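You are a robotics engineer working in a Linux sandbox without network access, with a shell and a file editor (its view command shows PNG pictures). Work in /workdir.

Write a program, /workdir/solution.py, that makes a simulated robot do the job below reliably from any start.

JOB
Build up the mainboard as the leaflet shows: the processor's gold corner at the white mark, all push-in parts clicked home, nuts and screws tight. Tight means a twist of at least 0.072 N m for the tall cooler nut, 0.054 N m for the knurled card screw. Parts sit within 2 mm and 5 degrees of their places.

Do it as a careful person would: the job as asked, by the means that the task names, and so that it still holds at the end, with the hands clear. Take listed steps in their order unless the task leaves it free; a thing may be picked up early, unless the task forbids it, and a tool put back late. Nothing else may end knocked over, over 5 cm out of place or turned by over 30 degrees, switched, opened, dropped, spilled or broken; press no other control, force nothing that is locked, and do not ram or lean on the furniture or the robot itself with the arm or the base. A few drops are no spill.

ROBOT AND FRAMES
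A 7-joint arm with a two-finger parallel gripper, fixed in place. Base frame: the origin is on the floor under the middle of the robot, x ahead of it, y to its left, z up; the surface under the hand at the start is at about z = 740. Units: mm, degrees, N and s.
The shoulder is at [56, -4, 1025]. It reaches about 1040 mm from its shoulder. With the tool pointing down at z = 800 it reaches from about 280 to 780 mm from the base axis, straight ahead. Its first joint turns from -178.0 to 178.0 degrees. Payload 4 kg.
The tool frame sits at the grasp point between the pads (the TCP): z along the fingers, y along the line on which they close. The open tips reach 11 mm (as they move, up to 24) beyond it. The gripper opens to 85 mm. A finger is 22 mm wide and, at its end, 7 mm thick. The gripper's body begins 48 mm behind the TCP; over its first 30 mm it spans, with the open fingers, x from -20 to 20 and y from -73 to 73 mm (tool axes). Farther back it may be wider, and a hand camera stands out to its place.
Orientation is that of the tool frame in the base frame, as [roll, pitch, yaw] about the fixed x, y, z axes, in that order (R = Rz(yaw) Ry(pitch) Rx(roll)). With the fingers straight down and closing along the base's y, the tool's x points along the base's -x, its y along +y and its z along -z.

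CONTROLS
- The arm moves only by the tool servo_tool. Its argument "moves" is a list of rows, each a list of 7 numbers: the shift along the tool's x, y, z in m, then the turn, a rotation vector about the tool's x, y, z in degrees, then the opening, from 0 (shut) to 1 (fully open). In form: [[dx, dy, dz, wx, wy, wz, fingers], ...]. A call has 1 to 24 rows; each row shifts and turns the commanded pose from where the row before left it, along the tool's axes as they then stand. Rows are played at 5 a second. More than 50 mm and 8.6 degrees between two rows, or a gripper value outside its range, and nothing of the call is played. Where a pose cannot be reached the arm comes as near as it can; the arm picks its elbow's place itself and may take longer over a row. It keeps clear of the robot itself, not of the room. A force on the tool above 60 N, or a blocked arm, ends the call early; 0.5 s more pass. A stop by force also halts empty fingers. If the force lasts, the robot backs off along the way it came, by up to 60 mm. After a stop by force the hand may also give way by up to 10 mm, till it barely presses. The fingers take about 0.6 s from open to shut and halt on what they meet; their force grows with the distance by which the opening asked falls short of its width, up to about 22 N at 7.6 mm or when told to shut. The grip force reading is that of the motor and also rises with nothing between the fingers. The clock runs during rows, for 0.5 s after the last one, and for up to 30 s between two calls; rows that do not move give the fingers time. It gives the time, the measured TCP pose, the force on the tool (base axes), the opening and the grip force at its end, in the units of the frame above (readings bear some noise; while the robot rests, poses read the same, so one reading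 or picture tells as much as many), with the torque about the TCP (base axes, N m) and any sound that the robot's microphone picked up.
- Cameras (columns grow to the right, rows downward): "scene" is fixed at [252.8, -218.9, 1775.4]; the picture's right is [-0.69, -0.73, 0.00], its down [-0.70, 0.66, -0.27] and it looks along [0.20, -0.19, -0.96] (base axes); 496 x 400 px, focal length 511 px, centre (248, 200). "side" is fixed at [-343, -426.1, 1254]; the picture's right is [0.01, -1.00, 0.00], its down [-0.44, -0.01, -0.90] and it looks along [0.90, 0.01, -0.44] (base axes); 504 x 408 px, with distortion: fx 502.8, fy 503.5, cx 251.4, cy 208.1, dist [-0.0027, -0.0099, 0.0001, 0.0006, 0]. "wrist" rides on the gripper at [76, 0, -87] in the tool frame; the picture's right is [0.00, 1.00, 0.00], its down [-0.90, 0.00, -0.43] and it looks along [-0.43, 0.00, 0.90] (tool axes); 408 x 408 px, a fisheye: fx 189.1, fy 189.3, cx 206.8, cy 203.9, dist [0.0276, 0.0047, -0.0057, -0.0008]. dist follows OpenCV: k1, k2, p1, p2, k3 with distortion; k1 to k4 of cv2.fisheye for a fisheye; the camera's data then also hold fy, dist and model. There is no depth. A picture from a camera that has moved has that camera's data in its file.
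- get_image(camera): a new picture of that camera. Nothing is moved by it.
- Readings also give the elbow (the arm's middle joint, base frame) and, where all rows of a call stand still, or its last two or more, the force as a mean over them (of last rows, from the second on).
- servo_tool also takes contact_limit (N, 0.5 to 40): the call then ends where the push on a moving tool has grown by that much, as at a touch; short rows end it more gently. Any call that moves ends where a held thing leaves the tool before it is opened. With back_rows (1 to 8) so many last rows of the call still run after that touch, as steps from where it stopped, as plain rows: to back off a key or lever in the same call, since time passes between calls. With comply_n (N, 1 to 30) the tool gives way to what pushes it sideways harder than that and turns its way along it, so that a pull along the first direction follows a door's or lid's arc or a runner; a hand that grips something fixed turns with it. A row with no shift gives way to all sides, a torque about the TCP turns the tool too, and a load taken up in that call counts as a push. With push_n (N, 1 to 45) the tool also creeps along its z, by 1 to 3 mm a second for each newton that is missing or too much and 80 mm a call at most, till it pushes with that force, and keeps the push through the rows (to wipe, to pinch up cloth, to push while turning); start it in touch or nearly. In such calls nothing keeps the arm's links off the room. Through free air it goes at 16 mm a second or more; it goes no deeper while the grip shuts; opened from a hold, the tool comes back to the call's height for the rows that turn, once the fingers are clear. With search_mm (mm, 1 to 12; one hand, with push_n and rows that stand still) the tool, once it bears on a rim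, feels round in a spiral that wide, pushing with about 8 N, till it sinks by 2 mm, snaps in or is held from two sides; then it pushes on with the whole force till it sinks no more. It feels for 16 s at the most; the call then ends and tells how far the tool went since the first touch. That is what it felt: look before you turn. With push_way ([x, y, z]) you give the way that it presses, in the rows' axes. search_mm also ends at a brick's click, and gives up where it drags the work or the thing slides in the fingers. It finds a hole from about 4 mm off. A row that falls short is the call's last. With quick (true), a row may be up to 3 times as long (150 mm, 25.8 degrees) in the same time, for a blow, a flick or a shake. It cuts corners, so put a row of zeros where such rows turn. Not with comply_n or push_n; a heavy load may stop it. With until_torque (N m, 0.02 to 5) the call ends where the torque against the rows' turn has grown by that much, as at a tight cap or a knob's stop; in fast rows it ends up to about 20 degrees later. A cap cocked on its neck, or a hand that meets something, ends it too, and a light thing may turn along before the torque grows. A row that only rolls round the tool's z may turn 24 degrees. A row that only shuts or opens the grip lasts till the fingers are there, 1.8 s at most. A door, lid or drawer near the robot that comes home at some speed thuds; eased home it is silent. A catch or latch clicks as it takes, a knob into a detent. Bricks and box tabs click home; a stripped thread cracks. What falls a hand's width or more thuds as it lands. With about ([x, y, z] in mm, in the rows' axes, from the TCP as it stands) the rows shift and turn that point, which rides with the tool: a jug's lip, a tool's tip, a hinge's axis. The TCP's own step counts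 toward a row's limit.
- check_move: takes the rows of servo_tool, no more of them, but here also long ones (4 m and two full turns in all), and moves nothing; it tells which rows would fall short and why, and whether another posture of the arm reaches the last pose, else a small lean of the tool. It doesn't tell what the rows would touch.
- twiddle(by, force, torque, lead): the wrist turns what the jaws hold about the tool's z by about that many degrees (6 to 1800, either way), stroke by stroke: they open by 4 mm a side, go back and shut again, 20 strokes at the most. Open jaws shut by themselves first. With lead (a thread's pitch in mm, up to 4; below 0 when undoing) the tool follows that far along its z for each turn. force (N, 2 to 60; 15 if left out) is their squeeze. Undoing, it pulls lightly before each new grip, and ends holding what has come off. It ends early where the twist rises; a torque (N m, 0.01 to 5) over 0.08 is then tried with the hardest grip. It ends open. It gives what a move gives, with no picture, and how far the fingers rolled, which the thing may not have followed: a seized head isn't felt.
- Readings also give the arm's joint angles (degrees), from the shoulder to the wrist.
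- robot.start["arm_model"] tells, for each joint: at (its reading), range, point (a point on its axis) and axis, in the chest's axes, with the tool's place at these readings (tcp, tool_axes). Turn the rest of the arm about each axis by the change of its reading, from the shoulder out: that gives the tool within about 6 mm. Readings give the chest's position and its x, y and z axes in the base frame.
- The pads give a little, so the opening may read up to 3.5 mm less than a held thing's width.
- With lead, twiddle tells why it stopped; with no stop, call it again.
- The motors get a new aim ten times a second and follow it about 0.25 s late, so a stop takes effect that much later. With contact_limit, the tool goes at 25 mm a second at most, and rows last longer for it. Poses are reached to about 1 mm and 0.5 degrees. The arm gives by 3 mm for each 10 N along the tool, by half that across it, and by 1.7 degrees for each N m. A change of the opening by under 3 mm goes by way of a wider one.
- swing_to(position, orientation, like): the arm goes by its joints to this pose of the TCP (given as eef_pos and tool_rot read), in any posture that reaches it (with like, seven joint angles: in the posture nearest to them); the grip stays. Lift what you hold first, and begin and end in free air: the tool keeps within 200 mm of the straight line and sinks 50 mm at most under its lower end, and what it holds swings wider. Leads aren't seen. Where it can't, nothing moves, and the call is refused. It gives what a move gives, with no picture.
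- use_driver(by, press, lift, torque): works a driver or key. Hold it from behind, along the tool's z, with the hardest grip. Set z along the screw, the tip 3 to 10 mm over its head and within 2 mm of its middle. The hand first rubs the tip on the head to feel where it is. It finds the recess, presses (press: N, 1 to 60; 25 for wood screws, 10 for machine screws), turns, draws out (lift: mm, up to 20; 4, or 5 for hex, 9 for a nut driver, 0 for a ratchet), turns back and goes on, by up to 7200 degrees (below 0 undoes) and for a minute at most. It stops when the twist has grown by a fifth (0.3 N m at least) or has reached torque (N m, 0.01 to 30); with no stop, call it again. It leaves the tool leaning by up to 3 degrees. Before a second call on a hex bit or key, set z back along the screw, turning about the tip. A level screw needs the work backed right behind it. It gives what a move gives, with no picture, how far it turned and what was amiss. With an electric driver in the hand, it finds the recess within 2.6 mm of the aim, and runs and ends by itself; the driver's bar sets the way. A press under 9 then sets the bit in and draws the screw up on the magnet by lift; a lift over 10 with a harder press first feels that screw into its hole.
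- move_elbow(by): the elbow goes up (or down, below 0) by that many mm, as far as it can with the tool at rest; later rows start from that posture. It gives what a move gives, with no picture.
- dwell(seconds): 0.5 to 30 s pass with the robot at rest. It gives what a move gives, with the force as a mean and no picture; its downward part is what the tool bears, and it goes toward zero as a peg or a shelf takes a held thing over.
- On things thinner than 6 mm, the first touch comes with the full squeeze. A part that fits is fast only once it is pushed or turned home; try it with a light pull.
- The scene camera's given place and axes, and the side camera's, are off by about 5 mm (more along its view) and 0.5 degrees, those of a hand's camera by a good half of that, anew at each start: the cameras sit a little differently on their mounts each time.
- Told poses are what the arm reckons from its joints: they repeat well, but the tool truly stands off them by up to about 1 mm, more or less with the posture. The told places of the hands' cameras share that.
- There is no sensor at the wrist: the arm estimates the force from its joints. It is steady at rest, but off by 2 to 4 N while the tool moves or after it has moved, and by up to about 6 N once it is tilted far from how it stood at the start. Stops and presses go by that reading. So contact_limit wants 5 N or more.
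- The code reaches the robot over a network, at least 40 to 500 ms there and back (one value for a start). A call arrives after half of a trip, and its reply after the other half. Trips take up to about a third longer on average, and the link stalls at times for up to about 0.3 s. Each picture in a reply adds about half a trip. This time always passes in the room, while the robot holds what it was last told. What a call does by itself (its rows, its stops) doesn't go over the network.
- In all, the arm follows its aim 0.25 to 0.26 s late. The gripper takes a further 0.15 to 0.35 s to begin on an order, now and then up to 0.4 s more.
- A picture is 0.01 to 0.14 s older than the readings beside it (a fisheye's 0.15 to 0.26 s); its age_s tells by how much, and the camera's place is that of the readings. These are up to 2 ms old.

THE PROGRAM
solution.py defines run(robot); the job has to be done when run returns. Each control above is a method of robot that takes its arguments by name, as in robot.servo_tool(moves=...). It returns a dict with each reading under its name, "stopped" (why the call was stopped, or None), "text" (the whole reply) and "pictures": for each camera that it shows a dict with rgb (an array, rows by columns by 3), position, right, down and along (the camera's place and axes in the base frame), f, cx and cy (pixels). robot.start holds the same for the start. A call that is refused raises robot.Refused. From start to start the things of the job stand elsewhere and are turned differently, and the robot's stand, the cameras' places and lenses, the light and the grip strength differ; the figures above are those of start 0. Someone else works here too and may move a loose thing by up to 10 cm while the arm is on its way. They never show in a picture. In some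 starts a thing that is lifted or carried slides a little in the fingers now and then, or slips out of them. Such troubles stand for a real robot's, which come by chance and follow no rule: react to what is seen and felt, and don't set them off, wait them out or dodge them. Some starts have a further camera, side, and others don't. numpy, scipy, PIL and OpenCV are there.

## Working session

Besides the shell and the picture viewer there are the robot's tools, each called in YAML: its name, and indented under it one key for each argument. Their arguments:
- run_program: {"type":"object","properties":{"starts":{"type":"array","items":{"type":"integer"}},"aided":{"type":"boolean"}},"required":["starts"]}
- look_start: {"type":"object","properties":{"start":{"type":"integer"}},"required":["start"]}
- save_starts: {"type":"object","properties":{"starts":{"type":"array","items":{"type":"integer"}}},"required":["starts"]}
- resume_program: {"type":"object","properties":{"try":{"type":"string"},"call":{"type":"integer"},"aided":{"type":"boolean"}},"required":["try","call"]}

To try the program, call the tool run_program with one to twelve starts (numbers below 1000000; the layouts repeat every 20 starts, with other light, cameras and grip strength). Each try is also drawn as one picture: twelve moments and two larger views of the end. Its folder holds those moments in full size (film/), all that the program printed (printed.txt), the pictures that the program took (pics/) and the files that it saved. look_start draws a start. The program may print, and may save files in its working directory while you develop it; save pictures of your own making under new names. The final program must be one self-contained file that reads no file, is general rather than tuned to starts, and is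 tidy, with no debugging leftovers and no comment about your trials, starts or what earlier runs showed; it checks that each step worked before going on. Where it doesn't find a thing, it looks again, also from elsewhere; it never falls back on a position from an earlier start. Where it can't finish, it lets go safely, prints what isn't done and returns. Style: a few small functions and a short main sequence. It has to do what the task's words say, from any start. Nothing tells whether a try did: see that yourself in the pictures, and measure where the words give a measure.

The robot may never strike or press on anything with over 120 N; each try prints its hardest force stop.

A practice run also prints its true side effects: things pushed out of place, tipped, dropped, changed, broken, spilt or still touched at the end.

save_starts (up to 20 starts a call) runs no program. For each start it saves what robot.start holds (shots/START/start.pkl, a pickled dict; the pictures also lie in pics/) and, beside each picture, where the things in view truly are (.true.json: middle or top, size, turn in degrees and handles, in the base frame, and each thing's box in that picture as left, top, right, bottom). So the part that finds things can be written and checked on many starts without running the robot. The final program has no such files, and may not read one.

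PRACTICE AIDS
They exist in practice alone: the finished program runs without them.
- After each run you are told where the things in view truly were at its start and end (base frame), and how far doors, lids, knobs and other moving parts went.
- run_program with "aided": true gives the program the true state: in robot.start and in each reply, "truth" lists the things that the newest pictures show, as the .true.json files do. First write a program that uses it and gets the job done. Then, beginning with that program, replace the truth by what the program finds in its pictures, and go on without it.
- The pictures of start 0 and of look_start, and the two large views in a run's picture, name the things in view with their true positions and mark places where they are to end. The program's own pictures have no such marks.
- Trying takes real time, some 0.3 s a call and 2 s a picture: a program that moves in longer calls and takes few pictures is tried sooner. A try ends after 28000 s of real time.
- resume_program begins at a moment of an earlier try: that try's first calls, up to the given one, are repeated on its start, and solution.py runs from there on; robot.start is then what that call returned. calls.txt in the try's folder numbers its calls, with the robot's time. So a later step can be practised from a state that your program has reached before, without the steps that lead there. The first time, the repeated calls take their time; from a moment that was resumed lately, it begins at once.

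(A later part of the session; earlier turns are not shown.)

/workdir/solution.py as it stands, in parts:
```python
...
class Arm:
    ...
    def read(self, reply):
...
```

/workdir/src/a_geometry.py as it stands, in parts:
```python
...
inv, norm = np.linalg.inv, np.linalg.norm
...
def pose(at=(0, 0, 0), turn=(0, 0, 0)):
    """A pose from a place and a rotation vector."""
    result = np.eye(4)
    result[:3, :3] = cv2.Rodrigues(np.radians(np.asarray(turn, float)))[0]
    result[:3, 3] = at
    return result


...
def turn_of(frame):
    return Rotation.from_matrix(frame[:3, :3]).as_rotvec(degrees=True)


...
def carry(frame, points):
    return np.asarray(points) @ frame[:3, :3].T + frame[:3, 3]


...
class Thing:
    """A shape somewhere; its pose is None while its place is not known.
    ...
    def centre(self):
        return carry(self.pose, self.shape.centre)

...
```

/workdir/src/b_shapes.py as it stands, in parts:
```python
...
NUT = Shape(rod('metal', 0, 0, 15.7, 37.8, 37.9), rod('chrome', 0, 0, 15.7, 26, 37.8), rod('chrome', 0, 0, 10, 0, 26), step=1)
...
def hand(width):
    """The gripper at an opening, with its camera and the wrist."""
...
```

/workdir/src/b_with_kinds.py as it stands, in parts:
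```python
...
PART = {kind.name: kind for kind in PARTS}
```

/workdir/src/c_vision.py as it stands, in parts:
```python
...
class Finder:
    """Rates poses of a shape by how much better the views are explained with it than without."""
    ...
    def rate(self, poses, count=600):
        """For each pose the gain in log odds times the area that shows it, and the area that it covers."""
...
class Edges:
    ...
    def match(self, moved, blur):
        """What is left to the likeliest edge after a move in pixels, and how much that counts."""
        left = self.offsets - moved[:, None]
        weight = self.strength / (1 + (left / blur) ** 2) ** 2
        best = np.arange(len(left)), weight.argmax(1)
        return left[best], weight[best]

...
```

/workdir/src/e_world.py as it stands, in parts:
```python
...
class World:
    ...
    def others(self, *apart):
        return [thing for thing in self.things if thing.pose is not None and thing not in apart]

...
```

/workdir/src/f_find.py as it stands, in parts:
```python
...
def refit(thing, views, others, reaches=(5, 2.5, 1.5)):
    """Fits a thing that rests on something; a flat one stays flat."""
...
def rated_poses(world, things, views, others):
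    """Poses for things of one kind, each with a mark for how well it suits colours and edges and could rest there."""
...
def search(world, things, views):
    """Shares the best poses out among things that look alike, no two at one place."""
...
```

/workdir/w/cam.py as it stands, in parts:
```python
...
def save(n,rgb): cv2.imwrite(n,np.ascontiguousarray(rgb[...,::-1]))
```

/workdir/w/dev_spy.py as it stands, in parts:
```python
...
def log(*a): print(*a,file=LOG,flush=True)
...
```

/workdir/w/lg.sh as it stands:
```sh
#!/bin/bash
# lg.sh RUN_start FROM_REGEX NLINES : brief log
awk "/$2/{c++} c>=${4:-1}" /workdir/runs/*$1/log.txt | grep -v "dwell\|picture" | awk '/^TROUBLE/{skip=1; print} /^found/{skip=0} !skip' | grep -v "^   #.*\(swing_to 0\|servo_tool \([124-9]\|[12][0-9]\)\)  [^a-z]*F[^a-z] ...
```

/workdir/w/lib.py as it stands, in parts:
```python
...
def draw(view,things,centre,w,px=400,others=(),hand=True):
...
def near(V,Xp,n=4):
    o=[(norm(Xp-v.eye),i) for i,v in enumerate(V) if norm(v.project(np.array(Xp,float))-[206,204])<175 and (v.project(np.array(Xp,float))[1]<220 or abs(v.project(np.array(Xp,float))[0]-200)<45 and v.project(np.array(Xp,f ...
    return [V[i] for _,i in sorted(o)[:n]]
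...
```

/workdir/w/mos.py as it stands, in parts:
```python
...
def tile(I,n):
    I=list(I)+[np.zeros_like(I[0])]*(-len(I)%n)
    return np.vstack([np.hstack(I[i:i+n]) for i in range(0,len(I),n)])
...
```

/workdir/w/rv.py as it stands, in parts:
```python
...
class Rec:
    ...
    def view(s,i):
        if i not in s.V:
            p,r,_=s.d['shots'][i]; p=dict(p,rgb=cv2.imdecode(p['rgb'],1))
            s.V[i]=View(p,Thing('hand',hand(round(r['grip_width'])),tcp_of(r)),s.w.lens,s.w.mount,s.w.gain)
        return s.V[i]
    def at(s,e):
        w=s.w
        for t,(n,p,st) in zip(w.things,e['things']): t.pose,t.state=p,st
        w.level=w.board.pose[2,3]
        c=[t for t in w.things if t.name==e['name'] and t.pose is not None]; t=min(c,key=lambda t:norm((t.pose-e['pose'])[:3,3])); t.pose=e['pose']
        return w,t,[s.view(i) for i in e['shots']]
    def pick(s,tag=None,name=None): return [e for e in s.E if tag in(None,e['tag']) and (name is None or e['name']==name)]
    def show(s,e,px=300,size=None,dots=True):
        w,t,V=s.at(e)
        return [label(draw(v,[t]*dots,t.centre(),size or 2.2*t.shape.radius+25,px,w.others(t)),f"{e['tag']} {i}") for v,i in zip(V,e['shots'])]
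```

```bash
cd /workdir; cat > w/ins.py <<'E'
import re,sys,glob
import numpy as np
for f in sorted(glob.glob(f'/workdir/runs/{sys.argv[1]}*/log.txt')):
    L=open(f).read().split('\n')
    for i,l in enumerate(L):
        m=re.match(r'INSTALL (.*) seat tool at \[(.*?)\] z \[(.*)\]',l)
        if m and (len(sys.argv)<3 or re.search(sys.argv[2],m[1])):
            t=np.array(m[2].split(),float); out=[]
            for k in L[i+1:]:
                if not k.startswith('   #'): out.append(k[:12]); break
                mm=re.match(r'\s+#\d+ t(\d+) (\w+) \d+ (\{.*?\})? ?\[(.*?)\] F \[(.*?)\] Tz \S+ w (\S+) j3 \S+ ?(.*)',k)
                if mm and (mm[3] or 'heard' in k) and mm[2]!='twiddle':
                    d=np.array(mm[4].split(),float)-t
                    out.append(f"{'P'+re.search(r'push_n.: ([0-9]+)',mm[3])[1]+'s'*('search' in mm[3]) if mm[3] and 'push' in mm[3] else 'T' if mm[3] else ''}({d[0]:.1f},{d[1]:.1f},{d[2]:.1f})F{float(mm[5].split()[2]):.0f}"+''.join('*'+s for s in re.findall('snap|pop|thud|left the',mm[7])))
            print(f[-12:-8],m[1][:9],'tilt%.0f'%np.degrees(np.arccos(-float(m[3].split(',')[2]))),' '.join(out))
E
python3 w/ins.py 012 | sort -k2,3 -s | cut -c1-220
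```

```text
rt42 beeper tilt0 T(-0.9,-0.6,-1.2)F-1*snap DONE beeper 
rt53 beeper tilt0 T(0.2,-0.1,-0.1)F1*snap DONE beeper 
rt45 beeper tilt11 T(-0.3,-0.4,0.7)F1 P10s(-0.6,-0.9,-0.2)F0*snap DONE beeper 
rt47 beeper tilt11 T(-0.5,-0.5,0.0)F-2*snap DONE beeper 
rt40 coin cell tilt0 T(0.7,0.0,-1.6)F1*snap DONE coin ce
rt41 coin cell tilt0 T(-0.1,0.1,-0.9)F3*snap DONE coin ce
rt43 coin cell tilt0 T(1.4,-0.2,-2.0)F3 P10s(1.4,0.0,-2.8)F0*snap DONE coin ce
rt46 coin cell tilt0 T(-0.9,-0.3,-0.6)F2*snap DONE coin ce
rt49 coin cell tilt0 T(0.7,-0.3,-1.3)F1*snap DONE coin ce
rt50 coin cell tilt0 T(0.8,0.2,-1.6)F1*snap DONE coin ce
rt55 coin cell tilt8 T(-0.6,0.3,1.4)F0*snap DONE coin ce
rt42 fan tilt0 T(-1.1,-0.1,-0.5)F-1*snap DONE fan t14
rt45 fan tilt0 T(0.4,-0.9,-0.2)F0*snap DONE fan t10
rt47 fan tilt0 T(-0.5,-0.6,-0.9)F0*snap DONE fan t13
rt53 fan tilt0 T(-0.7,0.2,-0.9)F3*snap DONE fan t14
rt41 graphics  tilt11 T(-0.2,0.2,1.7)F1 P24s(-0.6,-1.1,-0.2)F1*snap DONE graphic
rt40 graphics  tilt14 T(-0.1,0.6,8.3)F2 P24s(0.1,-2.0,7.5)F8 T(5.6,3.3,31.5)F3 P15(5.4,4.0,30.9)F16 P28(4.7,4.3,30.5)F29 P42(4.5,4.6,30.1)F44 TROUBLE grap
rt49 graphics  tilt14 T(0.3,0.5,0.4)F-2 P24s(0.2,-1.2,-1.1)F-2*snap DONE graphic
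rt49 graphics  tilt30 T(-0.2,-0.1,13.5)F1 P24s(0.3,-1.3,13.5)F4 TROUBLE grap
rt42 memory ca tilt0 T(-0.6,-0.3,9.0)F-2 P24s(-0.2,0.1,-0.5)F-2*snap DONE memory 
rt42 memory ca tilt0 T(0.0,0.2,7.6)F-6 P24s(-0.1,0.6,-0.9)F-2*snap DONE memory 
rt42 memory ca tilt11 T(-0.3,0.1,4.8)F-3 P24s(-1.0,-1.1,1.6)F8 TROUBLE memo
rt42 memory ca tilt11 T(-0.2,0.1,1.7)F-1 P24s(-6.2,2.5,0.2)F10 TROUBLE memo
rt45 memory ca tilt0 T(-0.8,-0.1,7.2)F-4 P24s(0.0,-1.3,-0.1)F1*snap DONE memory 
rt45 memory ca tilt0 T(-0.7,0.0,9.9)F1 P24s(0.0,0.3,-0.5)F2*snap DONE memory 
rt45 memory ca tilt0 T(-0.4,-0.2,6.3)F-4 P24s(-0.1,-2.1,-0.6)F1*snap DONE memory 
rt47 memory ca tilt11 T(0.1,0.4,9.4)F0 P24s(-0.7,0.2,-0.8)F1*snap DONE memory 
rt47 memory ca tilt14 T(-0.7,0.4,6.4)F-3 P24s(-1.4,-0.6,1.2)F-2 T(2.4,0.2,14.4)F1 P15(3.3,1.4,11.8)F14*snap DONE memory 
rt47 memory ca tilt11 T(-0.3,0.1,9.0)F0 P24s(-0.1,0.7,-1.3)F1*snap DONE memory 
rt53 memory ca tilt0 T(0.0,0.3,10.6)F1 P24s(-0.2,0.6,-0.2)F3*snap DONE memory 
rt53 memory ca tilt0 T(-0.2,0.1,7.1)F0 P24s(-0.7,0.6,2.9)F8 T(0.5,0.1,18.0)F4 P15(0.2,1.5,17.1)F14 P28(0.4,1.6,13.7)F26*snap DONE memory 
rt53 memory ca tilt0 T(-0.1,-0.1,6.4)F-2 P24s(-0.2,-0.3,2.8)F8 T(-0.5,0.0,17.6)F0 P15(-0.7,2.1,16.8)F14 P28(-0.5,2.1,12.8)F29*snap DONE memory 
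rt41 network c tilt0 T(0.2,0.1,7.0)F0*snap DONE network
rt49 network c tilt14 T(0.0,-0.2,2.6)F-2*snap DONE network
rt55 network c tilt28 T(1.0,0.2,2.5)F2 P24s(1.3,-1.7,1.8)F1*snap DONE network
rt42 nut tilt0 T(0.0,0.4,4.4)F-2 P8s(0.0,1.0,3.3)F7 tightened Tr
rt42 nut tilt0 T(-0.7,0.0,3.6)F-0 P8s(-0.9,-0.2,3.4)F-2 tightened Tr
rt45 nut tilt0 T(0.1,0.0,4.6)F0 P8s(-0.1,-0.1,4.1)F1 tightened Tr
rt45 nut tilt0 T(0.7,0.5,5.6)F0 P8s(0.8,0.4,4.7)F5 tightened Tr
rt47 nut tilt0 T(-0.3,0.1,3.9)F1 P8s(-0.5,-0.3,3.3)F2 tightened Tr
rt47 nut tilt0 T(-0.2,0.0,3.8)F2 P8s(-0.5,-0.1,2.2)F8 tightened Tr
rt53 nut tilt0 T(0.5,0.5,4.1)F4 P8s(0.5,0.3,2.5)F8 tightened Tr
rt42 processor tilt0 T(0.5,-0.2,0.4)F-0 P8s(0.5,0.5,-0.4)F1 sits process
rt42 processor tilt0 T(0.2,0.7,0.5)F0 P8s(-0.9,-0.4,-0.1)F4 sits process
rt45 processor tilt0 T(0.0,0.3,0.2)F1 P8s(-3.6,2.4,2.2)F9 sits process
rt45 processor tilt0 T(-0.2,0.1,0.7)F-2 P8s(0.0,-1.3,0.2)F-2 sits process
rt47 processor tilt0 T(0.1,0.1,0.2)F1 P8s(0.7,-0.8,0.1)F11 sits process
rt47 processor tilt0 T(-0.5,0.6,0.1)F0 P8s(-0.9,-1.5,0.3)F-2 sits process
rt53 processor tilt0 T(-0.5,0.4,0.2)F3 P8s(-0.5,0.3,0.1)F8 sits process
rt53 processor tilt0 T(0.1,0.4,1.0)F0 P8s(-0.6,0.4,-0.3)F9 sits process
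rt40 screw tilt0 T(0.6,-1.0,5.1)F-2 P8s(0.3,-0.2,1.1)F9 own turn
rt41 screw tilt0 T(0.5,0.1,6.7)F1 P8s(-0.2,-0.8,4.3)F2 own turn
rt41 screw tilt0 T(0.0,-0.6,5.6)F1 P8s(0.0,-1.0,5.1)F-1 own turn
rt49 screw tilt0 T(-0.6,-0.9,4.4)F2 P8s(-0.9,-0.8,3.4)F8 own turn
rt49 screw tilt0 T(-0.5,-1.3,4.2)F0 P8s(-0.5,-1.7,3.9)F-1 own turn
rt50 screw tilt0 T(-0.7,-1.2,3.8)F0 P8s(-0.6,-1.6,3.4)F-1 own turn
rt55 screw tilt0 T(0.0,0.1,6.8)F-1 P8s(-4.5,-1.1,1.9)F1 own turn
```

```bash
cd /workdir; sed -n 303,320p runs/012_start53/log.txt | cut -c1-220; cd w; cat > t1.py <<'E'
from rv import *
R=Rec('012_start53')
es=R.pick('confirm','processor sink')
ims=[R.show(es[0],400,size=260)[0]]
e=R.pick('again','nut')[0]
w,t,V=R.at(e)
print([(x['name'],x['centre'],x['yaw'],x['tilt']) for x in R.d['shots'][e['shots'][0]][2]])
for th in w.things:
    if th.pose is not None: print(th.name,carry(inv(w.board.pose),th.centre()),th.centre(),th.pose[2,:3],th.state)
for v in V[:3]: ims.append(draw(v,[t],t.centre(),120,400,w.others(t)))
save(tile(ims,4),'/tmp/a.png')
E
python3 t1.py
```

```text
PLAN processor sink [-244.7 -105.    17.3] up [0.0, -0.01, 1.0] -> seat cost 0.7+0.3+0.3 w52.0 z [0.0, -0.01, -1.0] out 0 [] cpu 0
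   #262 t513 servo_tool 1  [ 87.  -92.2 130.7] F [1.2 2.6 0.3] Tz 0.15 w 64.1 j3 -36 
   #263 t516 swing_to 0  [-245.  -104.3  103.4] F [ 0.9 -0.2  1.1] Tz 0.0 w 64.1 j3 -0 
   #264 t517 servo_tool 1  [-244.7 -104.4  104.5] F [ 1.4 -0.1  0.2] Tz -0.08 w 64.1 j3 -0 
   #265 t518 dwell 0  [-244.7 -104.4  104.3] F [ 1.6 -0.1  0. ] Tz -0.02 w 64.1 j3 -0 
   #266 picture 45
confirm processor sink True q0.42 gain3.35 moved [ 0.  -0.2 -0.4] [-0.  -0.1  0.2]
   #267 t520 servo_tool 1  [-244.8 -104.8   73.6] F [-0.5  2.6 -0.8] Tz 0.02 w 64.1 j3 -0 
   #268 t521 dwell 0  [-244.7 -105.1   73.3] F [-0.8  3.  -0.5] Tz 0.11 w 64.1 j3 -0 
   #269 t523 servo_tool 1 {'contact_limit': 9} [-244.5 -105.3   38. ] F [ 1.7 -0.1  1.7] Tz 0.05 w 64.1 j3 -0 
   #270 t524 dwell 0  [-244.7 -105.    38.5] F [ 1.8 -0.9  2.2] Tz 0.14 w 64.1 j3 -0 
   #271 t526 servo_tool 3  [-244.6 -105.    38.5] F [ 1.9 -1.1  1.7] Tz 0.16 w 0.0 j3 -0 
   #272 t528 servo_tool 3  [-244.6 -105.    38.5] F [ 2.2 -0.7  1.1] Tz 0.16 w 64.1 j3 -0 
   #273 t529 servo_tool 1  [-244.6 -105.2   73.9] F [ 1.1  2.1 -0.7] Tz -0.01 w 64.1 j3 -1 
   #274 t530 dwell 0  [-244.6 -105.3   74. ] F [ 1.1  1.9 -0.2] Tz -0.01 w 64.1 j3 -1 
   #275 t531 servo_tool 1  [-244.  -105.2  118. ] F [3.1 1.2 1.3] Tz -0.01 w 64.1 j3 -1 
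TROUBLE processor sink
   #276 t537 servo_tool 21  [-265.2 -120.2  160.6] F [0.6 0.  0.3] Tz 0.02 w 85.3 j3 26 
[('processor', [446.0, -379.0, 759.0], -135.0, 0), ('processor heat sink', [447.0, -378.0, 778.0], 46.0, 0), ('coin cell', [268.0, -481.0, 763.0], -143.0, 0), ('beeper', [424.0, -214.0, 760.0], -137.0, 0), ('tall cooler nut', [486.0, -339.0, 785.0], 153.0, 0), ('tall cooler nut', [159.0, -342.0, 759.0], 5.0, 0), ('small cooler fan', [528.0, -6.0, 747.0], 153.0, 0), ('square chipset heat sink', [714.0, -102.0, 748.0], 74.0, 0), ('long regulator heat sink', [401.0, -119.0, 751.0], -40.0, 0), ('long memory card', [402.0, -324.0, 767.0], -135.0, 2), ('long memory card', [388.0, -310.0, 767.0], -135.0, 3), ('long memory card', [374.0, -296.0, 767.0], -135.0, 3), ('graphics card', [125.0, -360.0, 764.0], -166.0, 97), ('knurled card screw', [259.0, -436.0, 757.0], -143.0, 0), ('network card', [10.0, -475.0, 744.0], -136.0, 90), ('knurled card screw', [223.0, -463.0, 757.0], -143.0, 0)]
board [-0.    7.85 41.8 ] [ 468.01 -327.42  781.45] [0. 0. 1.] 
table [ 96.99 185.6  -12.52] [ 524.77 -521.81  727.16] [0. 0. 1.] 
leaflet [ 75.72 374.3   99.32] [ 673.03 -640.44  839.03] [ 0.   -0.48  0.88] 
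floor [ 100.27 -554.53 -744.59] [ 0.  0. -5.] [0. 0. 1.] 
tray [278.66 -73.89  10.  ] [ 212.92 -466.21  749.69] [ 0. -0.  1.] 
stand [-221.73   41.74   14.86] [ 649.   -194.94  754.47] [-0. -0.  1.] 
rack [269.42  98.54   6.84] [ 341.17 -581.84  746.55] [ 0.   -0.01  1.  ] 
processor [52.   28.   18.65] [ 445.4  -378.41  758.31] [0. 0. 1.] seated
beeper [ -48.   -104.     19.95] [ 423.07 -214.32  759.57] [0. 0. 1.] seated
coin cell [250.12 -24.49  21.89] [ 268.01 -481.06  761.58] [ 0. -0.  1.] home
regulator sink [ -99.29 -187.04    9.71] [ 400.79 -119.29  749.31] [-0.  0.  1.] loose
chipset sink [-332.32   21.59    7.21] [ 713.12 -102.6   746.79] [-0. -0.  1.] loose
memory card [ 45.  -42.1  27. ] [ 400.88 -323.81  766.65] [0. 0. 1.] seated
memory card [ 45.  -62.1  27. ] [ 386.76 -309.64  766.65] [0. 0. 1.] seated
memory card [ 45.  -82.1  27. ] [ 372.65 -295.47  766.64] [0. 0. 1.] seated
processor sink [52.  28.  38.2] [ 445.4  -378.4   777.86] [0. 0. 1.] seated
nut [-4.   28.   44.95] [ 485.07 -338.87  784.6 ] [0. 0. 1.] seated
nut [-229.78  139.25    5.43] [ 723.52 -258.32  745.05] [-0.    1.   -0.03] loose
fan [-268.83 -176.87    7.35] [528.06  -6.82 746.92] [-0. -0.  1.] loose
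network card [ 428.3  -211.98    4.71] [   9.45 -474.02  744.41] [ 0.18 -0.98 -0.  ] loose
graphics card [ 265.94 -211.74   25.04] [ 124.63 -359.58  764.71] [ 0.22 -0.97 -0.14] loose
screw [224.87 -63.89  16.37] [ 258.09 -435.33  756.05] [0. 0. 1.] loose
screw [269.49 -70.1   16.27] [ 222.09 -462.43  755.96] [0. 0. 1.] looseTraceback (most recent call last):
  File "/workdir/w/t1.py", line 11, in <module>
    save(tile(ims,4),'/tmp/a.png')
    ~~~~^^^^^^^^^^^^^^^^^^^^^^^^^^
  File "/workdir/w/cam.py", line 38, in save
    def save(n,rgb): cv2.imwrite(n,np.ascontiguousarray(rgb[...,::-1]))
                                                        ~~~^^^^^^^^^^
TypeError: string indices must be integers, not 'tuple'
```

```bash
cd /workdir/w; cat > t1.py <<'E'
from rv import *
R=Rec('012_start53')
for i in (0,10,20,25,30,45):
    print(i,[(x['centre'],x['tilt']) for x in R.d['shots'][i][2] if 'nut' in x['name']])
e=R.pick('stock')[0]
w,t,V=R.at(e)
for th in w.things:
    if th.name in('nut','screw','beeper'): print(th.name,carry(inv(w.board.pose),th.centre()),th.centre(),th.pose[2,:3],th.state)
print(len(V))
p=np.array([159,-342,759.]); ims=[]
for v in near(V,p,4): ims.append(draw(v,[],p,120,300))
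t=[th for th in w.things if th.name=='nut'][1]
for v in near(V,t.centre(),4): ims.append(draw(v,[t],t.centre(),120,300,w.others(t)))
save('/tmp/a.png',tile(ims,4))
E
python3 t1.py
```

```text
0 [([260.0, -265.0, 759.0], 0), ([159.0, -343.0, 759.0], 0)]
10 [([260.0, -265.0, 759.0], 0), ([159.0, -343.0, 759.0], 0)]
20 [([260.0, -265.0, 759.0], 0), ([159.0, -343.0, 759.0], 0)]
25 [([260.0, -265.0, 759.0], 0), ([159.0, -343.0, 759.0], 0)]
30 [([260.0, -265.0, 759.0], 0), ([159.0, -342.0, 759.0], 0)]
45 [([260.0, -265.0, 759.0], 0), ([159.0, -342.0, 759.0], 0)]
beeper [  66.34 -165.9     7.69] [ 298.38 -251.17  747.32] [ 0. -0.  1.] loose
nut [ 104.04 -183.67   19.3 ] [ 259.13 -265.19  758.95] [-0. -0.  1.] loose
nut [-227.12  139.83    5.38] [ 722.06 -260.61  745.  ] [ 0.    1.   -0.03] loose
screw [224.96 -63.88  16.49] [ 258.03 -435.4   756.17] [0. 0. 1.] loose
screw [269.57 -70.14  16.01] [ 222.01 -462.45  755.7 ] [0. 0. 1.] loose
17
```

View /tmp/a.png

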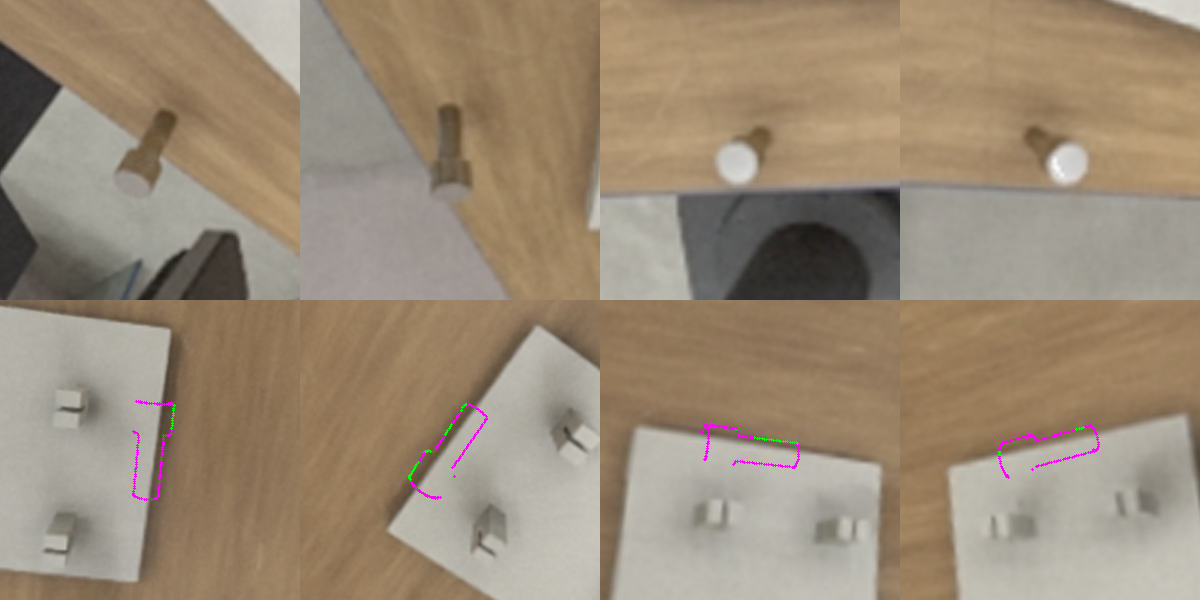

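```bash
cd /workdir/w; cat > t1.py <<'E'
from rv import *
R=Rec('012_start53')
e=R.pick('stock')[0]
w,t,V=R.at(e)
group=[p for p in w.parts if p.name in('nut','screw','beeper')]
others=w.others(*group); B=inv(w.board.pose)
for VV in (V[:11],V):
  for rep in range(2):
    nuts=[Thing('nut',NUT,None,PART['nut'],'loose')]
    t0=time.time(); r=sorted(rated_poses(w,nuts,VV,others),key=lambda e:-e[0])
    print(len(VV),'%.1fs'%(time.time()-t0),[(round(m,1),carry(B,t.centre()).round().tolist()) for m,t in r[:6]])
  F=Finder(NUT,VV,others)
  for c in ([159,-342.5,739.7],[259.3,-265.2,739.7]):
    t=Thing('nut',NUT,pose(c),PART['nut'],'loose'); q=refit(t,sorted(VV, key=lambda view: norm(view.eye - t.centre()))[:4],others,(3,1.5)); print(q,F.rate(t.pose[None]),carry(B,t.centre()))
print(w.table.shape.low,w.table.pose@inv(w.board.pose))
E
python3 t1.py
```

```text
11 3.8s [(np.float64(182.5), [229.0, -200.0, 20.0]), (np.float64(158.8), [104.0, -184.0, 20.0]), (np.float64(9.9), [-252.0, 140.0, 5.0]), (np.float64(9.4), [-193.0, 137.0, 7.0]), (np.float64(7.0), [-214.0, 139.0, 13.0]), (np.float64(5.6), [-241.0, 139.0, 13.0])]
11 1.1s [(np.float64(182.0), [229.0, -200.0, 20.0]), (np.float64(162.1), [104.0, -183.0, 20.0]), (np.float64(12.3), [-254.0, 138.0, 3.0]), (np.float64(6.1), [-232.0, 138.0, 16.0]), (np.float64(5.4), [-226.0, 135.0, 19.0]), (np.float64(4.8), [-199.0, 140.0, 2.0])]
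0.5895887511194615 (array([318.58]), array([422.04])) [ 229.32 -199.86   19.58]
0.49009251851115465 (array([440.46]), array([443.61])) [ 103.7  -183.62   19.67]
17 2.8s [(np.float64(257.5), [104.0, -184.0, 19.0]), (np.float64(9.4), [-234.0, 139.0, 8.0]), (np.float64(6.7), [-210.0, 140.0, 6.0]), (np.float64(5.0), [-227.0, 139.0, 9.0]), (np.float64(4.7), [-246.0, 140.0, 5.0]), (np.float64(2.8), [-200.0, 140.0, 4.0])]
17 1.6s [(np.float64(260.9), [104.0, -184.0, 19.0]), (np.float64(7.0), [-216.0, 139.0, 7.0]), (np.float64(6.1), [-240.0, 139.0, 8.0]), (np.float64(5.3), [-255.0, 139.0, 2.0]), (np.float64(4.4), [-202.0, 139.0, 7.0]), (np.float64(4.3), [-229.0, 139.0, -0.0])]
0.4627542163986261 (array([205.61]), array([517.56])) [ 229.68 -200.4    19.26]
0.5371642768427453 (array([680.7]), array([452.51])) [ 104.03 -183.67   19.3 ]
[[-396. -220.  -25.]] [[ 1.    0.    0.   -0.73]
 [-0.    1.    0.    5.49]
 [-0.   -0.    1.   -0.02]
 [ 0.    0.    0.    1.  ]]
```

```bash
cd /workdir/w; cat > t1.py <<'E'
from rv import *
R=Rec('012_start53')
e=R.pick('stock')[0]
w,t,V=R.at(e); B=inv(w.board.pose)
for v in V[11:]: print(carry(B,v.eye),carry(B,v.eye+160*v.hand.pose[:3,2]))
group=[p for p in w.parts if p.name in('nut','screw','beeper')]
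others=w.others(*group)
for k in (11,13,15,17):
  for rep in range(4):
    nuts=[Thing('nut',NUT,None,PART['nut'],'loose')]
    r=sorted(rated_poses(w,nuts,V[:k],others),key=lambda e:-e[0])
    print(k,[(round(m),carry(B,t.centre()).round().tolist()) for m,t in r[:3]])
E
python3 t1.py
```

```text
[ 111.59 -158.45  139.55] [  58.72 -171.64  -10.88]
[  22.92 -148.77  139.23] [  74.59 -165.08  -11.31]
[-170.14  158.15  160.88] [-214.35  130.47    9.62]
[-257.08  131.71  160.69] [-205.57  143.65    9.68]
[270.64 -72.25 149.61] [216.09 -67.59  -0.73]
[188.94 -33.42 149.81] [233.19 -65.59  -0.55]
11 [(182, [229.0, -200.0, 20.0]), (159, [104.0, -184.0, 20.0]), (10, [-252.0, 140.0, 5.0])]
11 [(182, [229.0, -200.0, 20.0]), (162, [104.0, -183.0, 20.0]), (12, [-254.0, 138.0, 3.0])]
11 [(182, [229.0, -200.0, 20.0]), (164, [104.0, -184.0, 20.0]), (10, [-243.0, 140.0, 9.0])]
11 [(180, [229.0, -200.0, 20.0]), (163, [104.0, -184.0, 20.0]), (9, [-233.0, 137.0, 19.0])]
13 [(245, [104.0, -184.0, 19.0]), (168, [229.0, -200.0, 20.0]), (12, [-191.0, 137.0, 5.0])]
13 [(240, [104.0, -184.0, 19.0]), (168, [229.0, -200.0, 20.0]), (9, [-192.0, 137.0, 7.0])]
13 [(239, [104.0, -184.0, 19.0]), (171, [229.0, -200.0, 20.0]), (12, [-190.0, 137.0, 4.0])]
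13 [(242, [104.0, -184.0, 19.0]), (165, [229.0, -200.0, 20.0]), (8, [-248.0, 140.0, 8.0])]
15 [(239, [104.0, -184.0, 19.0]), (176, [229.0, -200.0, 20.0]), (6, [-249.0, 139.0, 10.0])]
15 [(239, [104.0, -184.0, 19.0]), (174, [229.0, -200.0, 20.0]), (8, [-230.0, 139.0, 13.0])]
15 [(239, [104.0, -184.0, 19.0]), (9, [-237.0, 140.0, 6.0]), (4, [-208.0, 140.0, 5.0])]
15 [(242, [104.0, -184.0, 19.0]), (7, [-217.0, 139.0, 9.0]), (6, [-250.0, 139.0, 10.0])]
17 [(262, [104.0, -184.0, 19.0]), (8, [-225.0, 139.0, 9.0]), (7, [-242.0, 139.0, 7.0])]
17 [(259, [104.0, -184.0, 19.0]), (5, [-255.0, 138.0, 3.0]), (5, [-227.0, 139.0, 9.0])]
17 [(256, [104.0, -184.0, 19.0]), (100, [230.0, -200.0, 19.0]), (10, [-222.0, 140.0, 6.0])]
17 [(258, [104.0, -184.0, 19.0]), (6, [-255.0, 138.0, 1.0]), (6, [-216.0, 140.0, 6.0])]
```

```bash
cd /workdir; grep -n "^PLAN\|^DONE\|GAVE\|^TROUBLE\|^found\|^sits\|^confirm\|^held" runs/012_start55/log.txt | cut -c1-170 | head -60; w/lg.sh 012_start55 "^PLAN graph" 40 1
```

```text
109:PLAN coin cell [255.8 -51.9  22.5] up [-0.0, 0.0, 1.0] -> seat cost 0.0+0.4+14.2 w20.0 z [-0.0, 0.0, -1.0] out 0 ['graphics card'] cpu 0
110:PLAN graphics card [-102.7 -121.6   17.8] up [0.11, -0.99, -0.11] -> [ 486.  -209.3    7.8] cost 2.0+0.3+0.3 w64.5 z [0.39, -0.41, -0.82] out 0 [] cpu 3
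114:confirm graphics card True q0.37 gain3.93 moved [-3.   1.2 -3.1] [ 7.6 -2.  -0. ]
115:PLAN graphics card [-105.6 -120.4   16.1] up [0.11, -0.99, 0.02] -> [ 477.3 -209.3    7.8] cost 2.0+0.8+0.3 w64.5 z [0.29, -0.47, -0.83] out 0 [] cpu 2
119:confirm graphics card True q0.52 gain4.10 moved [ 1.  -1.5 -3.4] [-1.4  1.   0.7]
120:PLAN graphics card [-104.6 -121.9   14.6] up [0.1, -0.99, -0.0] -> [ 485.8 -209.3    7.8] cost 2.0+1.1+0.3 w64.5 z [0.32, -0.46, -0.83] out 0 [] cpu 3
124:confirm graphics card True q0.55 gain4.22 moved [ 0.1 -0.3 -2.4] [ 0.2 -0.1  0.1]
135:held graphics card slide 2.9 [-0.2 -1.3  2.4] [ 0.2  3.  -0.1]
139:held graphics card slide 1.9 [-0.3 -0.4 -1.3] [-0.4  0.6  0. ]
155:confirm graphics card True q0.37 gain4.28 moved [ 0.5  4.1 -4.9] [-0.4  0.6  0.7]
156:PLAN coin cell [255.8 -51.9  22.5] up [-0.0, 0.0, 1.0] -> seat cost 0.0+0.4+2.2 w20.0 z [-0.0, 0.0, -1.0] out 0 [] cpu 0
160:confirm coin cell True q0.52 gain-0.18 moved [ 5.2 -0.7 -0.4] [-0.2  0.2 -0. ]
161:PLAN coin cell [261.  -52.6  22.1] up [0.0, 0.0, 1.0] -> seat cost 0.0+0.4+2.2 w20.0 z [0.0, 0.0, -1.0] out 0 [] cpu 0
165:confirm coin cell True q0.44 gain0.53 moved [-4.9  0.6 -0. ] [ 0. -0. -0.]
166:PLAN coin cell [256.1 -52.   22.1] up [0.0, 0.0, 1.0] -> seat cost 0.0+0.5+2.2 w20.0 z [0.0, 0.0, -1.0] out 0 [] cpu 0
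170:confirm coin cell True q0.47 gain1.55 moved [-0.2 -0.4 -0.1] [0. 0. 0.]
181:held coin cell slide 2.6 [-0.3 -0.2 -2.4] [ 0.   5.8 -0. ]
187:held coin cell slide 0.2 [-0.1 -0.1 -0.1] [ 0.   0.1 -0. ]
195:DONE coin cell t402
204:sits coin cell False
205:PLAN network card [-102.9  164.3   35.7] up [-0.27, 0.01, 0.96] -> seat cost 4.7+0.3+1.7 w1.6 z [0.12, 0.22, -0.97] out 3 [] cpu 0
209:confirm network card True q0.36 gain2.67 moved [ 0.7  0.4 -0.1] [-1.9 -0.9 -0.3]
226:held network card slide 1.2 [-0.2 -0.1 -0.1] [ 0.1  1.6 -0.5]
235:DONE network card t465
244:sits network card False
245:PLAN graphics card [ 489.  -205.4    8.9] up [0.0, -1.0, 0.01] -> seat cost 0.7+2.2+0.3 w1.6 z [-0.02, 1.0, -0.01] out 0 [] cpu 1
251:confirm graphics card True q0.38 gain2.64 moved [-0.6 -8.8 -2.8] [2.5 0.1 0.8]
252:PLAN graphics card [ 488.4 -214.1    9.7] up [0.03, -1.0, 0.04] -> seat cost 0.0+2.0+0.3 w1.6 z [-0.03, 1.0, -0.04] out 0 [] cpu 0
256:confirm graphics card True q0.39 gain1.48 moved [ 1.  -1.  -0.6] [ 3.9  4.2 -1.4]
257:PLAN graphics card [ 489.4 -215.1   11.7] up [0.03, -0.99, 0.14] -> seat cost 0.0+1.9+0.3 w1.6 z [-0.01, 0.99, -0.14] out 0 [] cpu 0
261:confirm graphics card True q0.27 gain1.46 moved [-0.1 -0.3 -0.2] [ 2.   2.3 -0.9]
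272:TROUBLE graphics card
315:found graphics card [ 490.4 -214.3   10.5] [-0.05, -0.97, 0.22]
316:PLAN graphics card [ 490.4 -214.3   18. ] up [-0.05, -0.97, 0.22] -> seat cost 0.0+1.6+0.3 w1.6 z [0.02, 0.98, -0.22] out 0 [] cpu 0
322:confirm graphics card True q0.26 gain1.11 moved [-1.5 -4.9 -0.4] [ 3.  -0.5 -1.7]
323:PLAN graphics card [ 488.9 -219.2   17.6] up [-0.01, -0.97, 0.25] -> seat cost 0.0+1.7+0.3 w1.6 z [0.04, 0.97, -0.25] out 0 [] cpu 0
327:confirm graphics card True q0.22 gain1.81 moved [-0.6 -1.6  0.1] [-1.3 -0.9 -0.4]
339:TROUBLE graphics card
381:found graphics card [ 487.6 -220.4   18.4] [-0.09, -0.97, 0.22]
382:PLAN graphics card [ 487.6 -220.4   20.7] up [-0.09, -0.97, 0.22] -> seat cost 0.0+1.4+0.3 w1.6 z [0.07, 0.97, -0.22] out 0 [] cpu 0
388:confirm graphics card True q0.24 gain0.63 moved [-0.1 -5.4 -0.7] [ 4.9 -1.6 -0.2]
389:PLAN graphics card [ 487.5 -225.8   20. ] up [-0.01, -0.96, 0.27] -> seat cost 0.0+1.7+0.3 w1.6 z [0.05, 0.96, -0.27] out 0 [] cpu 0
393:confirm graphics card True q0.24 gain1.79 moved [-0.2  0.9  0.1] [-1.2 -1.4  0.1]
403:TROUBLE graphics card
445:found graphics card [ 489.5 -202.6    1.7] [0.02, -1.0, -0.03]
446:PLAN graphics card [ 489.5 -202.6    8.7] up [0.02, -1.0, -0.03] -> seat cost 0.0+3.1+0.3 w1.6 z [0.02, 1.0, 0.03] out 0 [] cpu 0
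452:confirm graphics card True q0.41 gain2.97 moved [-1.4 -8.3 -3.6] [2.1 1.1 1.2]
453:PLAN graphics card [ 488.1 -211.     8.9] up [0.03, -1.0, 0.01] -> seat cost 0.0+1.9+0.3 w1.6 z [-0.0, 1.0, -0.01] out 0 [] cpu 0
457:confirm graphics card True q0.36 gain2.70 moved [-0.7 -6.6 -1.6] [1.7 1.2 0.6]
458:PLAN graphics card [ 487.4 -217.6   10.2] up [0.04, -1.0, 0.05] -> seat cost 0.0+1.9+0.3 w1.6 z [-0.01, 1.0, -0.05] out 0 [] cpu 0
462:confirm graphics card True q0.35 gain2.95 moved [-0.2 -6.9 -1.2] [ 0.3  0.1 -0.2]
463:PLAN graphics card [ 487.2 -224.5   10.6] up [0.04, -1.0, 0.05] -> seat cost 0.0+1.9+0.3 w1.6 z [-0.01, 1.0, -0.05] out 0 [] cpu 0
467:confirm graphics card True q0.33 gain2.98 moved [-0.1 -2.9 -0.9] [ 0.   0.5 -0.1]
468:PLAN graphics card [ 487.1 -227.4   10.2] up [0.03, -1.0, 0.06] -> seat cost 0.0+1.9+0.3 w1.6 z [-0.01, 1.0, -0.06] out 0 [] cpu 0
472:confirm graphics card True q0.34 gain2.93 moved [-0.2  0.7 -0.6] [ 0.  -0.3  0.2]
483:TROUBLE graphics card
528:found graphics card [ 498.5 -202.9    9.6] [0.09, 0.99, -0.08]
529:PLAN graphics card [ 498.5 -202.9   16.8] up [0.09, 0.99, -0.08] -> [-274.5 -210.9    8.1] cost 0.0+0.3+1.2 w49.0 z [0.09, 0.08, -0.99] out 0 [] cpu 2
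533:confirm graphics card False q0.11 gain2.48 moved [0. 0. 0.] [-0.  0. -0.]
543:GAVE UP the hand missed the graphics card
PLAN graphics card [-102.7 -121.6 17.8] up [0.11, -0.99, -0.11] -> [ 486. -209.3 7.8] cost 2.0+0.3+0.3 w64.5 z [0.39, -0.41, -0.82] out 0 [] cpu 3
confirm graphics card True q0.37 gain3.93 moved [-3. 1.2 -3.1] [ 7.6 -2. -0. ]
PLAN graphics card [-105.6 -120.4 16.1] up [0.11, -0.99, 0.02] -> [ 477.3 -209.3 7.8] cost 2.0+0.8+0.3 w64.5 z [0.29, -0.47, -0.83] out 0 [] cpu 2
confirm graphics card True q0.52 gain4.10 moved [ 1. -1.5 -3.4] [-1.4 1. 0.7]
PLAN graphics card [-104.6 -121.9 14.6] up [0.1, -0.99, -0.0] -> [ 485.8 -209.3 7.8] cost 2.0+1.1+0.3 w64.5 z [0.32, -0.46, -0.83] out 0 [] cpu 3
114 t296 st 3 [-106.9 -110.5 93.8] F [-1. -0.6 0.6] w 77.3 j3 3 
confirm graphics card True q0.55 gain4.22 moved [ 0.1 -0.3 -2.4] [ 0.2 -0.1 0.1]
120 t305 st 1 cl9 [ -95.7 -127.3 32.8] F [ 1. -1.2 0.6] w 77.3 j3 4 
122 t308 st 3 [ -95.7 -127. 33. ] F [ 0.3 -0.8 0.6] w 64.1 j3 4 
123 t310 st 1 cl20 [ -95.8 -126. 53.2] F [ 0.2 -1.1 -1.6] w 64.1 j3 4 
held graphics card slide 2.9 [-0.2 -1.3 2.4] [ 0.2 3. -0.1]
127 t318 st 3 [ 492.6 -203.5 56.3] F [1.4 0.7 0.8] w 64.1 j3 14 
held graphics card slide 1.9 [-0.3 -0.4 -1.3] [-0.4 0.6 0. ]
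130 t321 st 1 cl8 [ 493.3 -203.1 36.9] F [1.5 0. 1.7] w 64.1 j3 16 
132 t324 st 1 cl6 [ 493.2 -203.2 29.9] F [ 0.9 -0.3 0.5] w 64.1 j3 17 
133 t326 st 3 [ 493.2 -202.9 30.4] F [ 0.9 -0.7 1.2] w 76.3 j3 17 
confirm graphics card True q0.37 gain4.28 moved [ 0.5 4.1 -4.9] [-0.4 0.6 0.7]
PLAN coin cell [255.8 -51.9 22.5] up [-0.0, 0.0, 1.0] -> seat cost 0.0+0.4+2.2 w20.0 z [-0.0, 0.0, -1.0] out 0 [] cpu 0
confirm coin cell True q0.52 gain-0.18 moved [ 5.2 -0.7 -0.4] [-0.2 0.2 -0. ]
PLAN coin cell [261. -52.6 22.1] up [0.0, 0.0, 1.0] -> seat cost 0.0+0.4+2.2 w20.0 z [0.0, 0.0, -1.0] out 0 [] cpu 0
confirm coin cell True q0.44 gain0.53 moved [-4.9 0.6 -0. ] [ 0. -0. -0.]
PLAN coin cell [256.1 -52. 22.1] up [0.0, 0.0, 1.0] -> seat cost 0.0+0.5+2.2 w20.0 z [0.0, 0.0, -1.0] out 0 [] cpu 0
151 t366 st 3 [255.7 -52. 109.6] F [-0.7 -0.8 0.1] w 32.4 j3 -8 
confirm coin cell True q0.47 gain1.55 moved [-0.2 -0.4 -0.1] [0. 0. 0.]
157 t375 st 1 cl9 [255.5 -52.4 44.2] F [ 0.6 -0.7 1.7] w 32.4 j3 -7 
159 t378 st 3 [255.5 -52.3 44.3] F [ 0.3 -0.2 1.3] w 19.9 j3 -7 
160 t380 st 1 cl20 [255.7 -52.1 63.6] F [ 0.6 0.1 -0.1] w 19.9 j3 -7 
held coin cell slide 2.6 [-0.3 -0.2 -2.4] [ 0. 5.8 -0. ]
held coin cell slide 0.2 [-0.1 -0.1 -0.1] [ 0. 0.1 -0. ]
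169 t394 st 1 cl8 [-100.5 -106.8 41.2] F [ 0.7 -0.2 1.2] w 19.9 j3 -0 
INSTALL coin cell seat tool at [-100.2 -106.8 35.4] z [0.11, -0.0, -0.99]
171 t397 st 1 cl6 [-100.8 -106.5 36.8] F [1.4 0.5 0.3] w 19.9 j3 -0 heard: snap |  1: contact
173 t400 st 3 [-100.2 -106.9 37.3] F [0.6 0.5 0.1] w 26.4 j3 -0 
DONE coin cell t402
sits coin cell False
PLAN network card [-102.9 164.3 35.7] up [-0.27, 0.01, 0.96] -> seat cost 4.7+0.3+1.7 w1.6 z [0.12, 0.22, -0.97] out 3 [] cpu 0
confirm network card True q0.36 gain2.67 moved [ 0.7 0.4 -0.1] [-1.9 -0.9 -0.3]
189 t432 st 1 cl9 [-89.7 173.8 80. ] F [ 0.6 -0.1 0.9] w 13.2 j3 19 
192 t436 st 3 [-89.7 173.6 79.2] F [0.4 0.1 1.4] w 1.7 j3 18 
193 t438 st 3 cl20 [-97.8 187.9 88.7] F [1.8 0.8 0.6] w 1.7 j3 18 
```

```bash
cd /workdir/w; cat > t1.py <<'E'
from rv import *
R=Rec('012_start55')
es=R.pick('confirm','graphics card'); ims=[]
for e in [es[0],es[2],R.pick('held','graphics card')[0],es[3],es[4],es[6]]:
    ims+=R.show(e,380); w,t,V=R.at(e)
    tr=[x for x in R.d['shots'][e['shots'][0]][2] if 'graph' in x['name']]
    print(e['tag'],e['shots'],t.centre(),[(x['centre'],x['yaw'],x['tilt'],x['foot_top_z']) for x in tr])
save('/tmp/a.png',tile(ims,4))
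E
python3 t1.py
```

```text
confirm [29] [ 350.15 -338.42  755.58] [([345.0, -340.0, 753.0], 169.0, 90, [736.0, 771.0])]
confirm [31] [ 348.09 -337.97  753.17] [([345.0, -340.0, 753.0], 169.0, 90, [736.0, 771.0])]
held [32] [-133.2  -694.35  771.1 ] [([-134.0, -696.0, 772.0], -143.0, 91, [756.0, 789.0])]
confirm [34, 35] [-130.2  -699.09  743.59] [([-132.0, -699.0, 747.0], -134.0, 90, [736.0, 759.0])]
confirm [47] [-135.95 -692.46  747.06] [([-132.0, -699.0, 747.0], -134.0, 90, [736.0, 759.0])]
confirm [49] [-137.51 -692.24  752.47] [([-132.0, -699.0, 747.0], -134.0, 90, [736.0, 759.0])]
```

View /tmp/a.png

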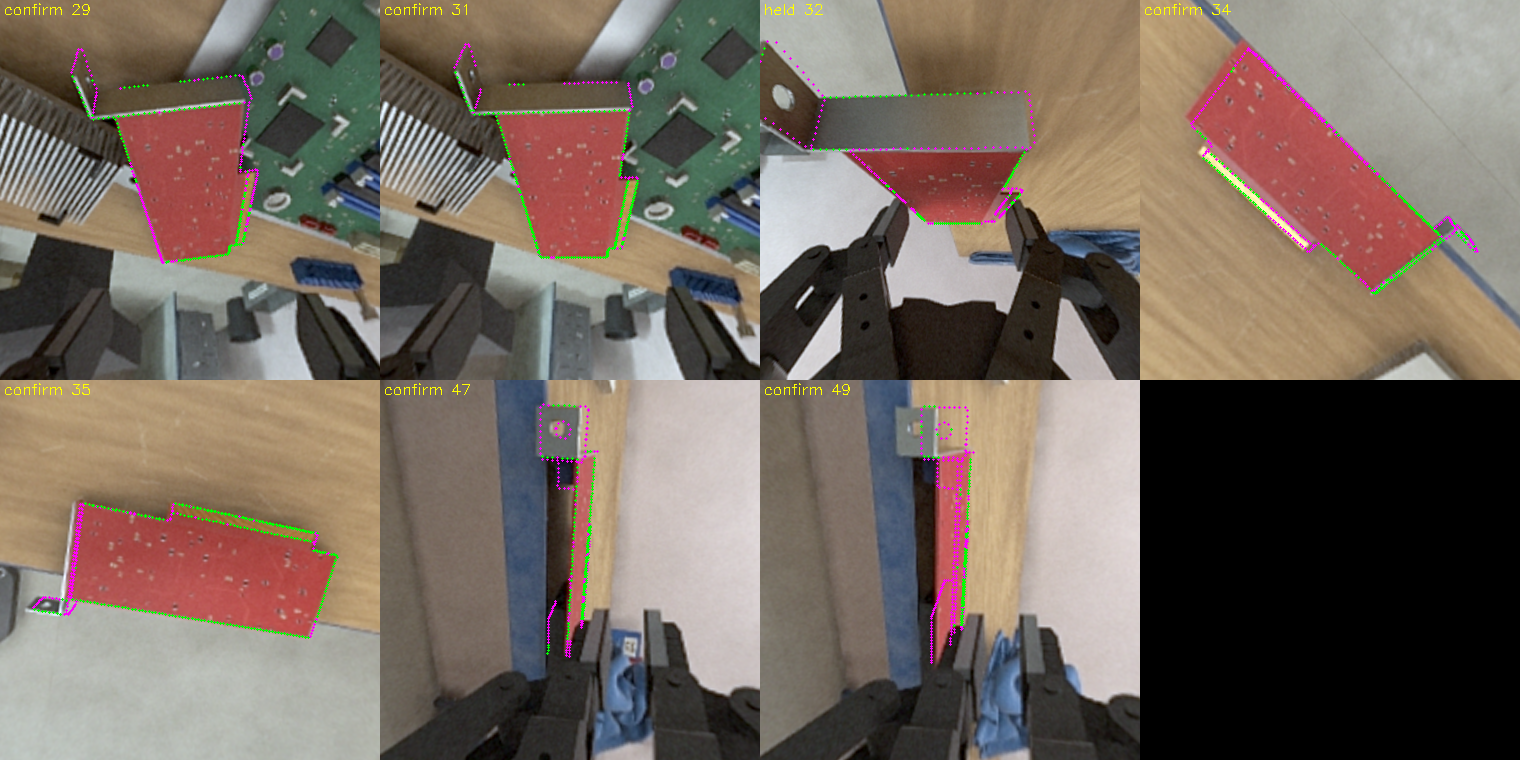

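```bash
cd /workdir/w; cat > bench.py <<'E'
from rv import *
NAME={'processor sink':'processor heat sink','nut':'tall cooler nut','fan':'small cooler fan','chipset sink':'square chipset heat sink','regulator sink':'long regulator heat sink','memory card':'long memory card','screw':'knurled card screw'}
def true_centre(R,i,t):
    c=[np.array(x['centre']) for x in R.d['shots'][i][2] or [] if x['name']==NAME.get(t.name,t.name)]
    return min(c,key=lambda c:norm(c-t.centre())) if c else np.full(3,np.nan)
RUNS=['012_start%d'%n for n in (40,41,42,43,45,46,47,49,50,53,55,57)]
E
cat > t1.py <<'E'
from bench import *
for run in RUNS:
    R=Rec(run); e=R.pick('stock')[0]; w,t,V=R.at(e); out=[]
    for p in w.parts:
        d=onb=w.board.pose[:3,:3].T@(p.centre()-true_centre(R,0,p)); out.append(d)
    out=np.array(out); m=np.nanmedian(out,0)
    print(run,len(V),'median',m,'mount',R.d['mount'][:3,3],turn_of(R.d['mount']),[(p.name[:7],(d-m).round(1).tolist()) for p,d in zip(w.parts,out) if not norm(d-m)<1.8])
E
python3 t1.py
```

```text
012_start40 17 median [ 0.06 -0.13 -0.22] mount [ 1.37  0.97 -1.98] [-0.09 -0.2   0.16] [('beeper', [148.7, -30.8, -11.2]), ('regulat', [0.2, -0.2, -2.2]), ('chipset', [-0.6, -0.4, -2.4]), ('graphic', [0.5, 1.2, -1.6]), ('screw', [-17.0, -81.3, 14.6])]
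012_start41 27 median [-0.03  0.23 -0.51] mount [ 1.36 -0.97  2.12] [ 0.08 -0.07  0.17] [('beeper', [-545.1, 324.9, 2.4]), ('nut', [-572.6, 356.6, -11.7]), ('nut', [-570.3, 345.4, -11.2]), ('graphic', [0.1, 5.6, -0.4])]
012_start42 19 median [ 0.32 -0.14  0.05] mount [ 1.67  3.05 -1.28] [-0.28 -0.06  0.07] [('chipset', [1.2, -0.7, -4.2]), ('memory ', [-3.0, 0.9, 0.5]), ('memory ', [-2.4, 1.3, 0.4]), ('memory ', [-2.5, 1.1, 0.2])]
012_start43 27 median [0.7  0.26 0.05] mount [-3.46 -0.56 -2.25] [0.29 0.16 0.16] [('beeper', [-609.1, -178.4, 10.6]), ('regulat', [-0.2, 0.2, -2.8]), ('chipset', [-1.0, 0.6, -3.1])]
012_start45 19 median [ 0.31 -0.24 -0.64] mount [ 0.35  0.62 -0.79] [-0.08  0.01 -0.31] [('chipset', [0.5, 0.5, -2.1])]
012_start46 19 median [-0.29  0.16 -0.79] mount [2.05 0.29 1.7 ] [-0.02  0.02 -0.19] [('beeper', [-139.3, 38.8, -11.7]), ('graphic', [-0.4, -1.3, -15.2])]
012_start47 19 median [ 0.12 -0.53 -0.88] mount [ 0.51  0.22 -5.18] [-0.22 -0.1   0.01] [('graphic', [-2.3, -0.3, -0.8])]
012_start49 23 median [-0.22 -0.44  0.06] mount [ 0.13  3.26 -3.46] [-0.05 -0.16  0.08] [('beeper', [-132.2, 172.8, -3.1]), ('regulat', [1.1, 0.0, -1.7])]
012_start50 21 median [-0.27 -0.54  0.06] mount [ 2.21 -0.03 -3.82] [-0.32 -0.05  0.03] [('beeper', [-127.1, 90.4, -10.6]), ('regulat', [0.0, -0.2, -2.9]), ('chipset', [-0.2, 0.3, -2.3]), ('network', [-0.1, -0.1, -2.0])]
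012_start53 17 median [ 0.39 -0.39 -0.46] mount [4.05 1.69 1.17] [-0.07 -0.32 -0.17] [('nut', [-330.8, 323.4, -13.5])]
012_start55 29 median [-2.76  2.5   0.96] mount [ 2.85  1.81 -4.06] [-0.12  0.26 -0.1 ] [('beeper', [-454.2, -249.2, 17.1]), ('regulat', [0.3, 1.0, 2.3]), ('nut', [-326.0, 117.1, -13.9]), ('nut', [-0.5, -2.2, -0.9]), ('graphic', [1.0, -1.2, 3.6]), ('screw', [-0.9, -3.1, -1.9]), ('screw', [121.5, 170.7, -3.5])]
012_start57 19 median [-0.39 -0.23 -0.53] mount [-0.32  2.8  -4.73] [ 0.   -0.03 -0.2 ] [('beeper', [-653.6, 170.1, -2.4]), ('regulat', [0.0, 0.6, -1.7]), ('network', [-8.9, -2.7, -13.9]), ('graphic', [3.2, 4.3, -2.0])]
```

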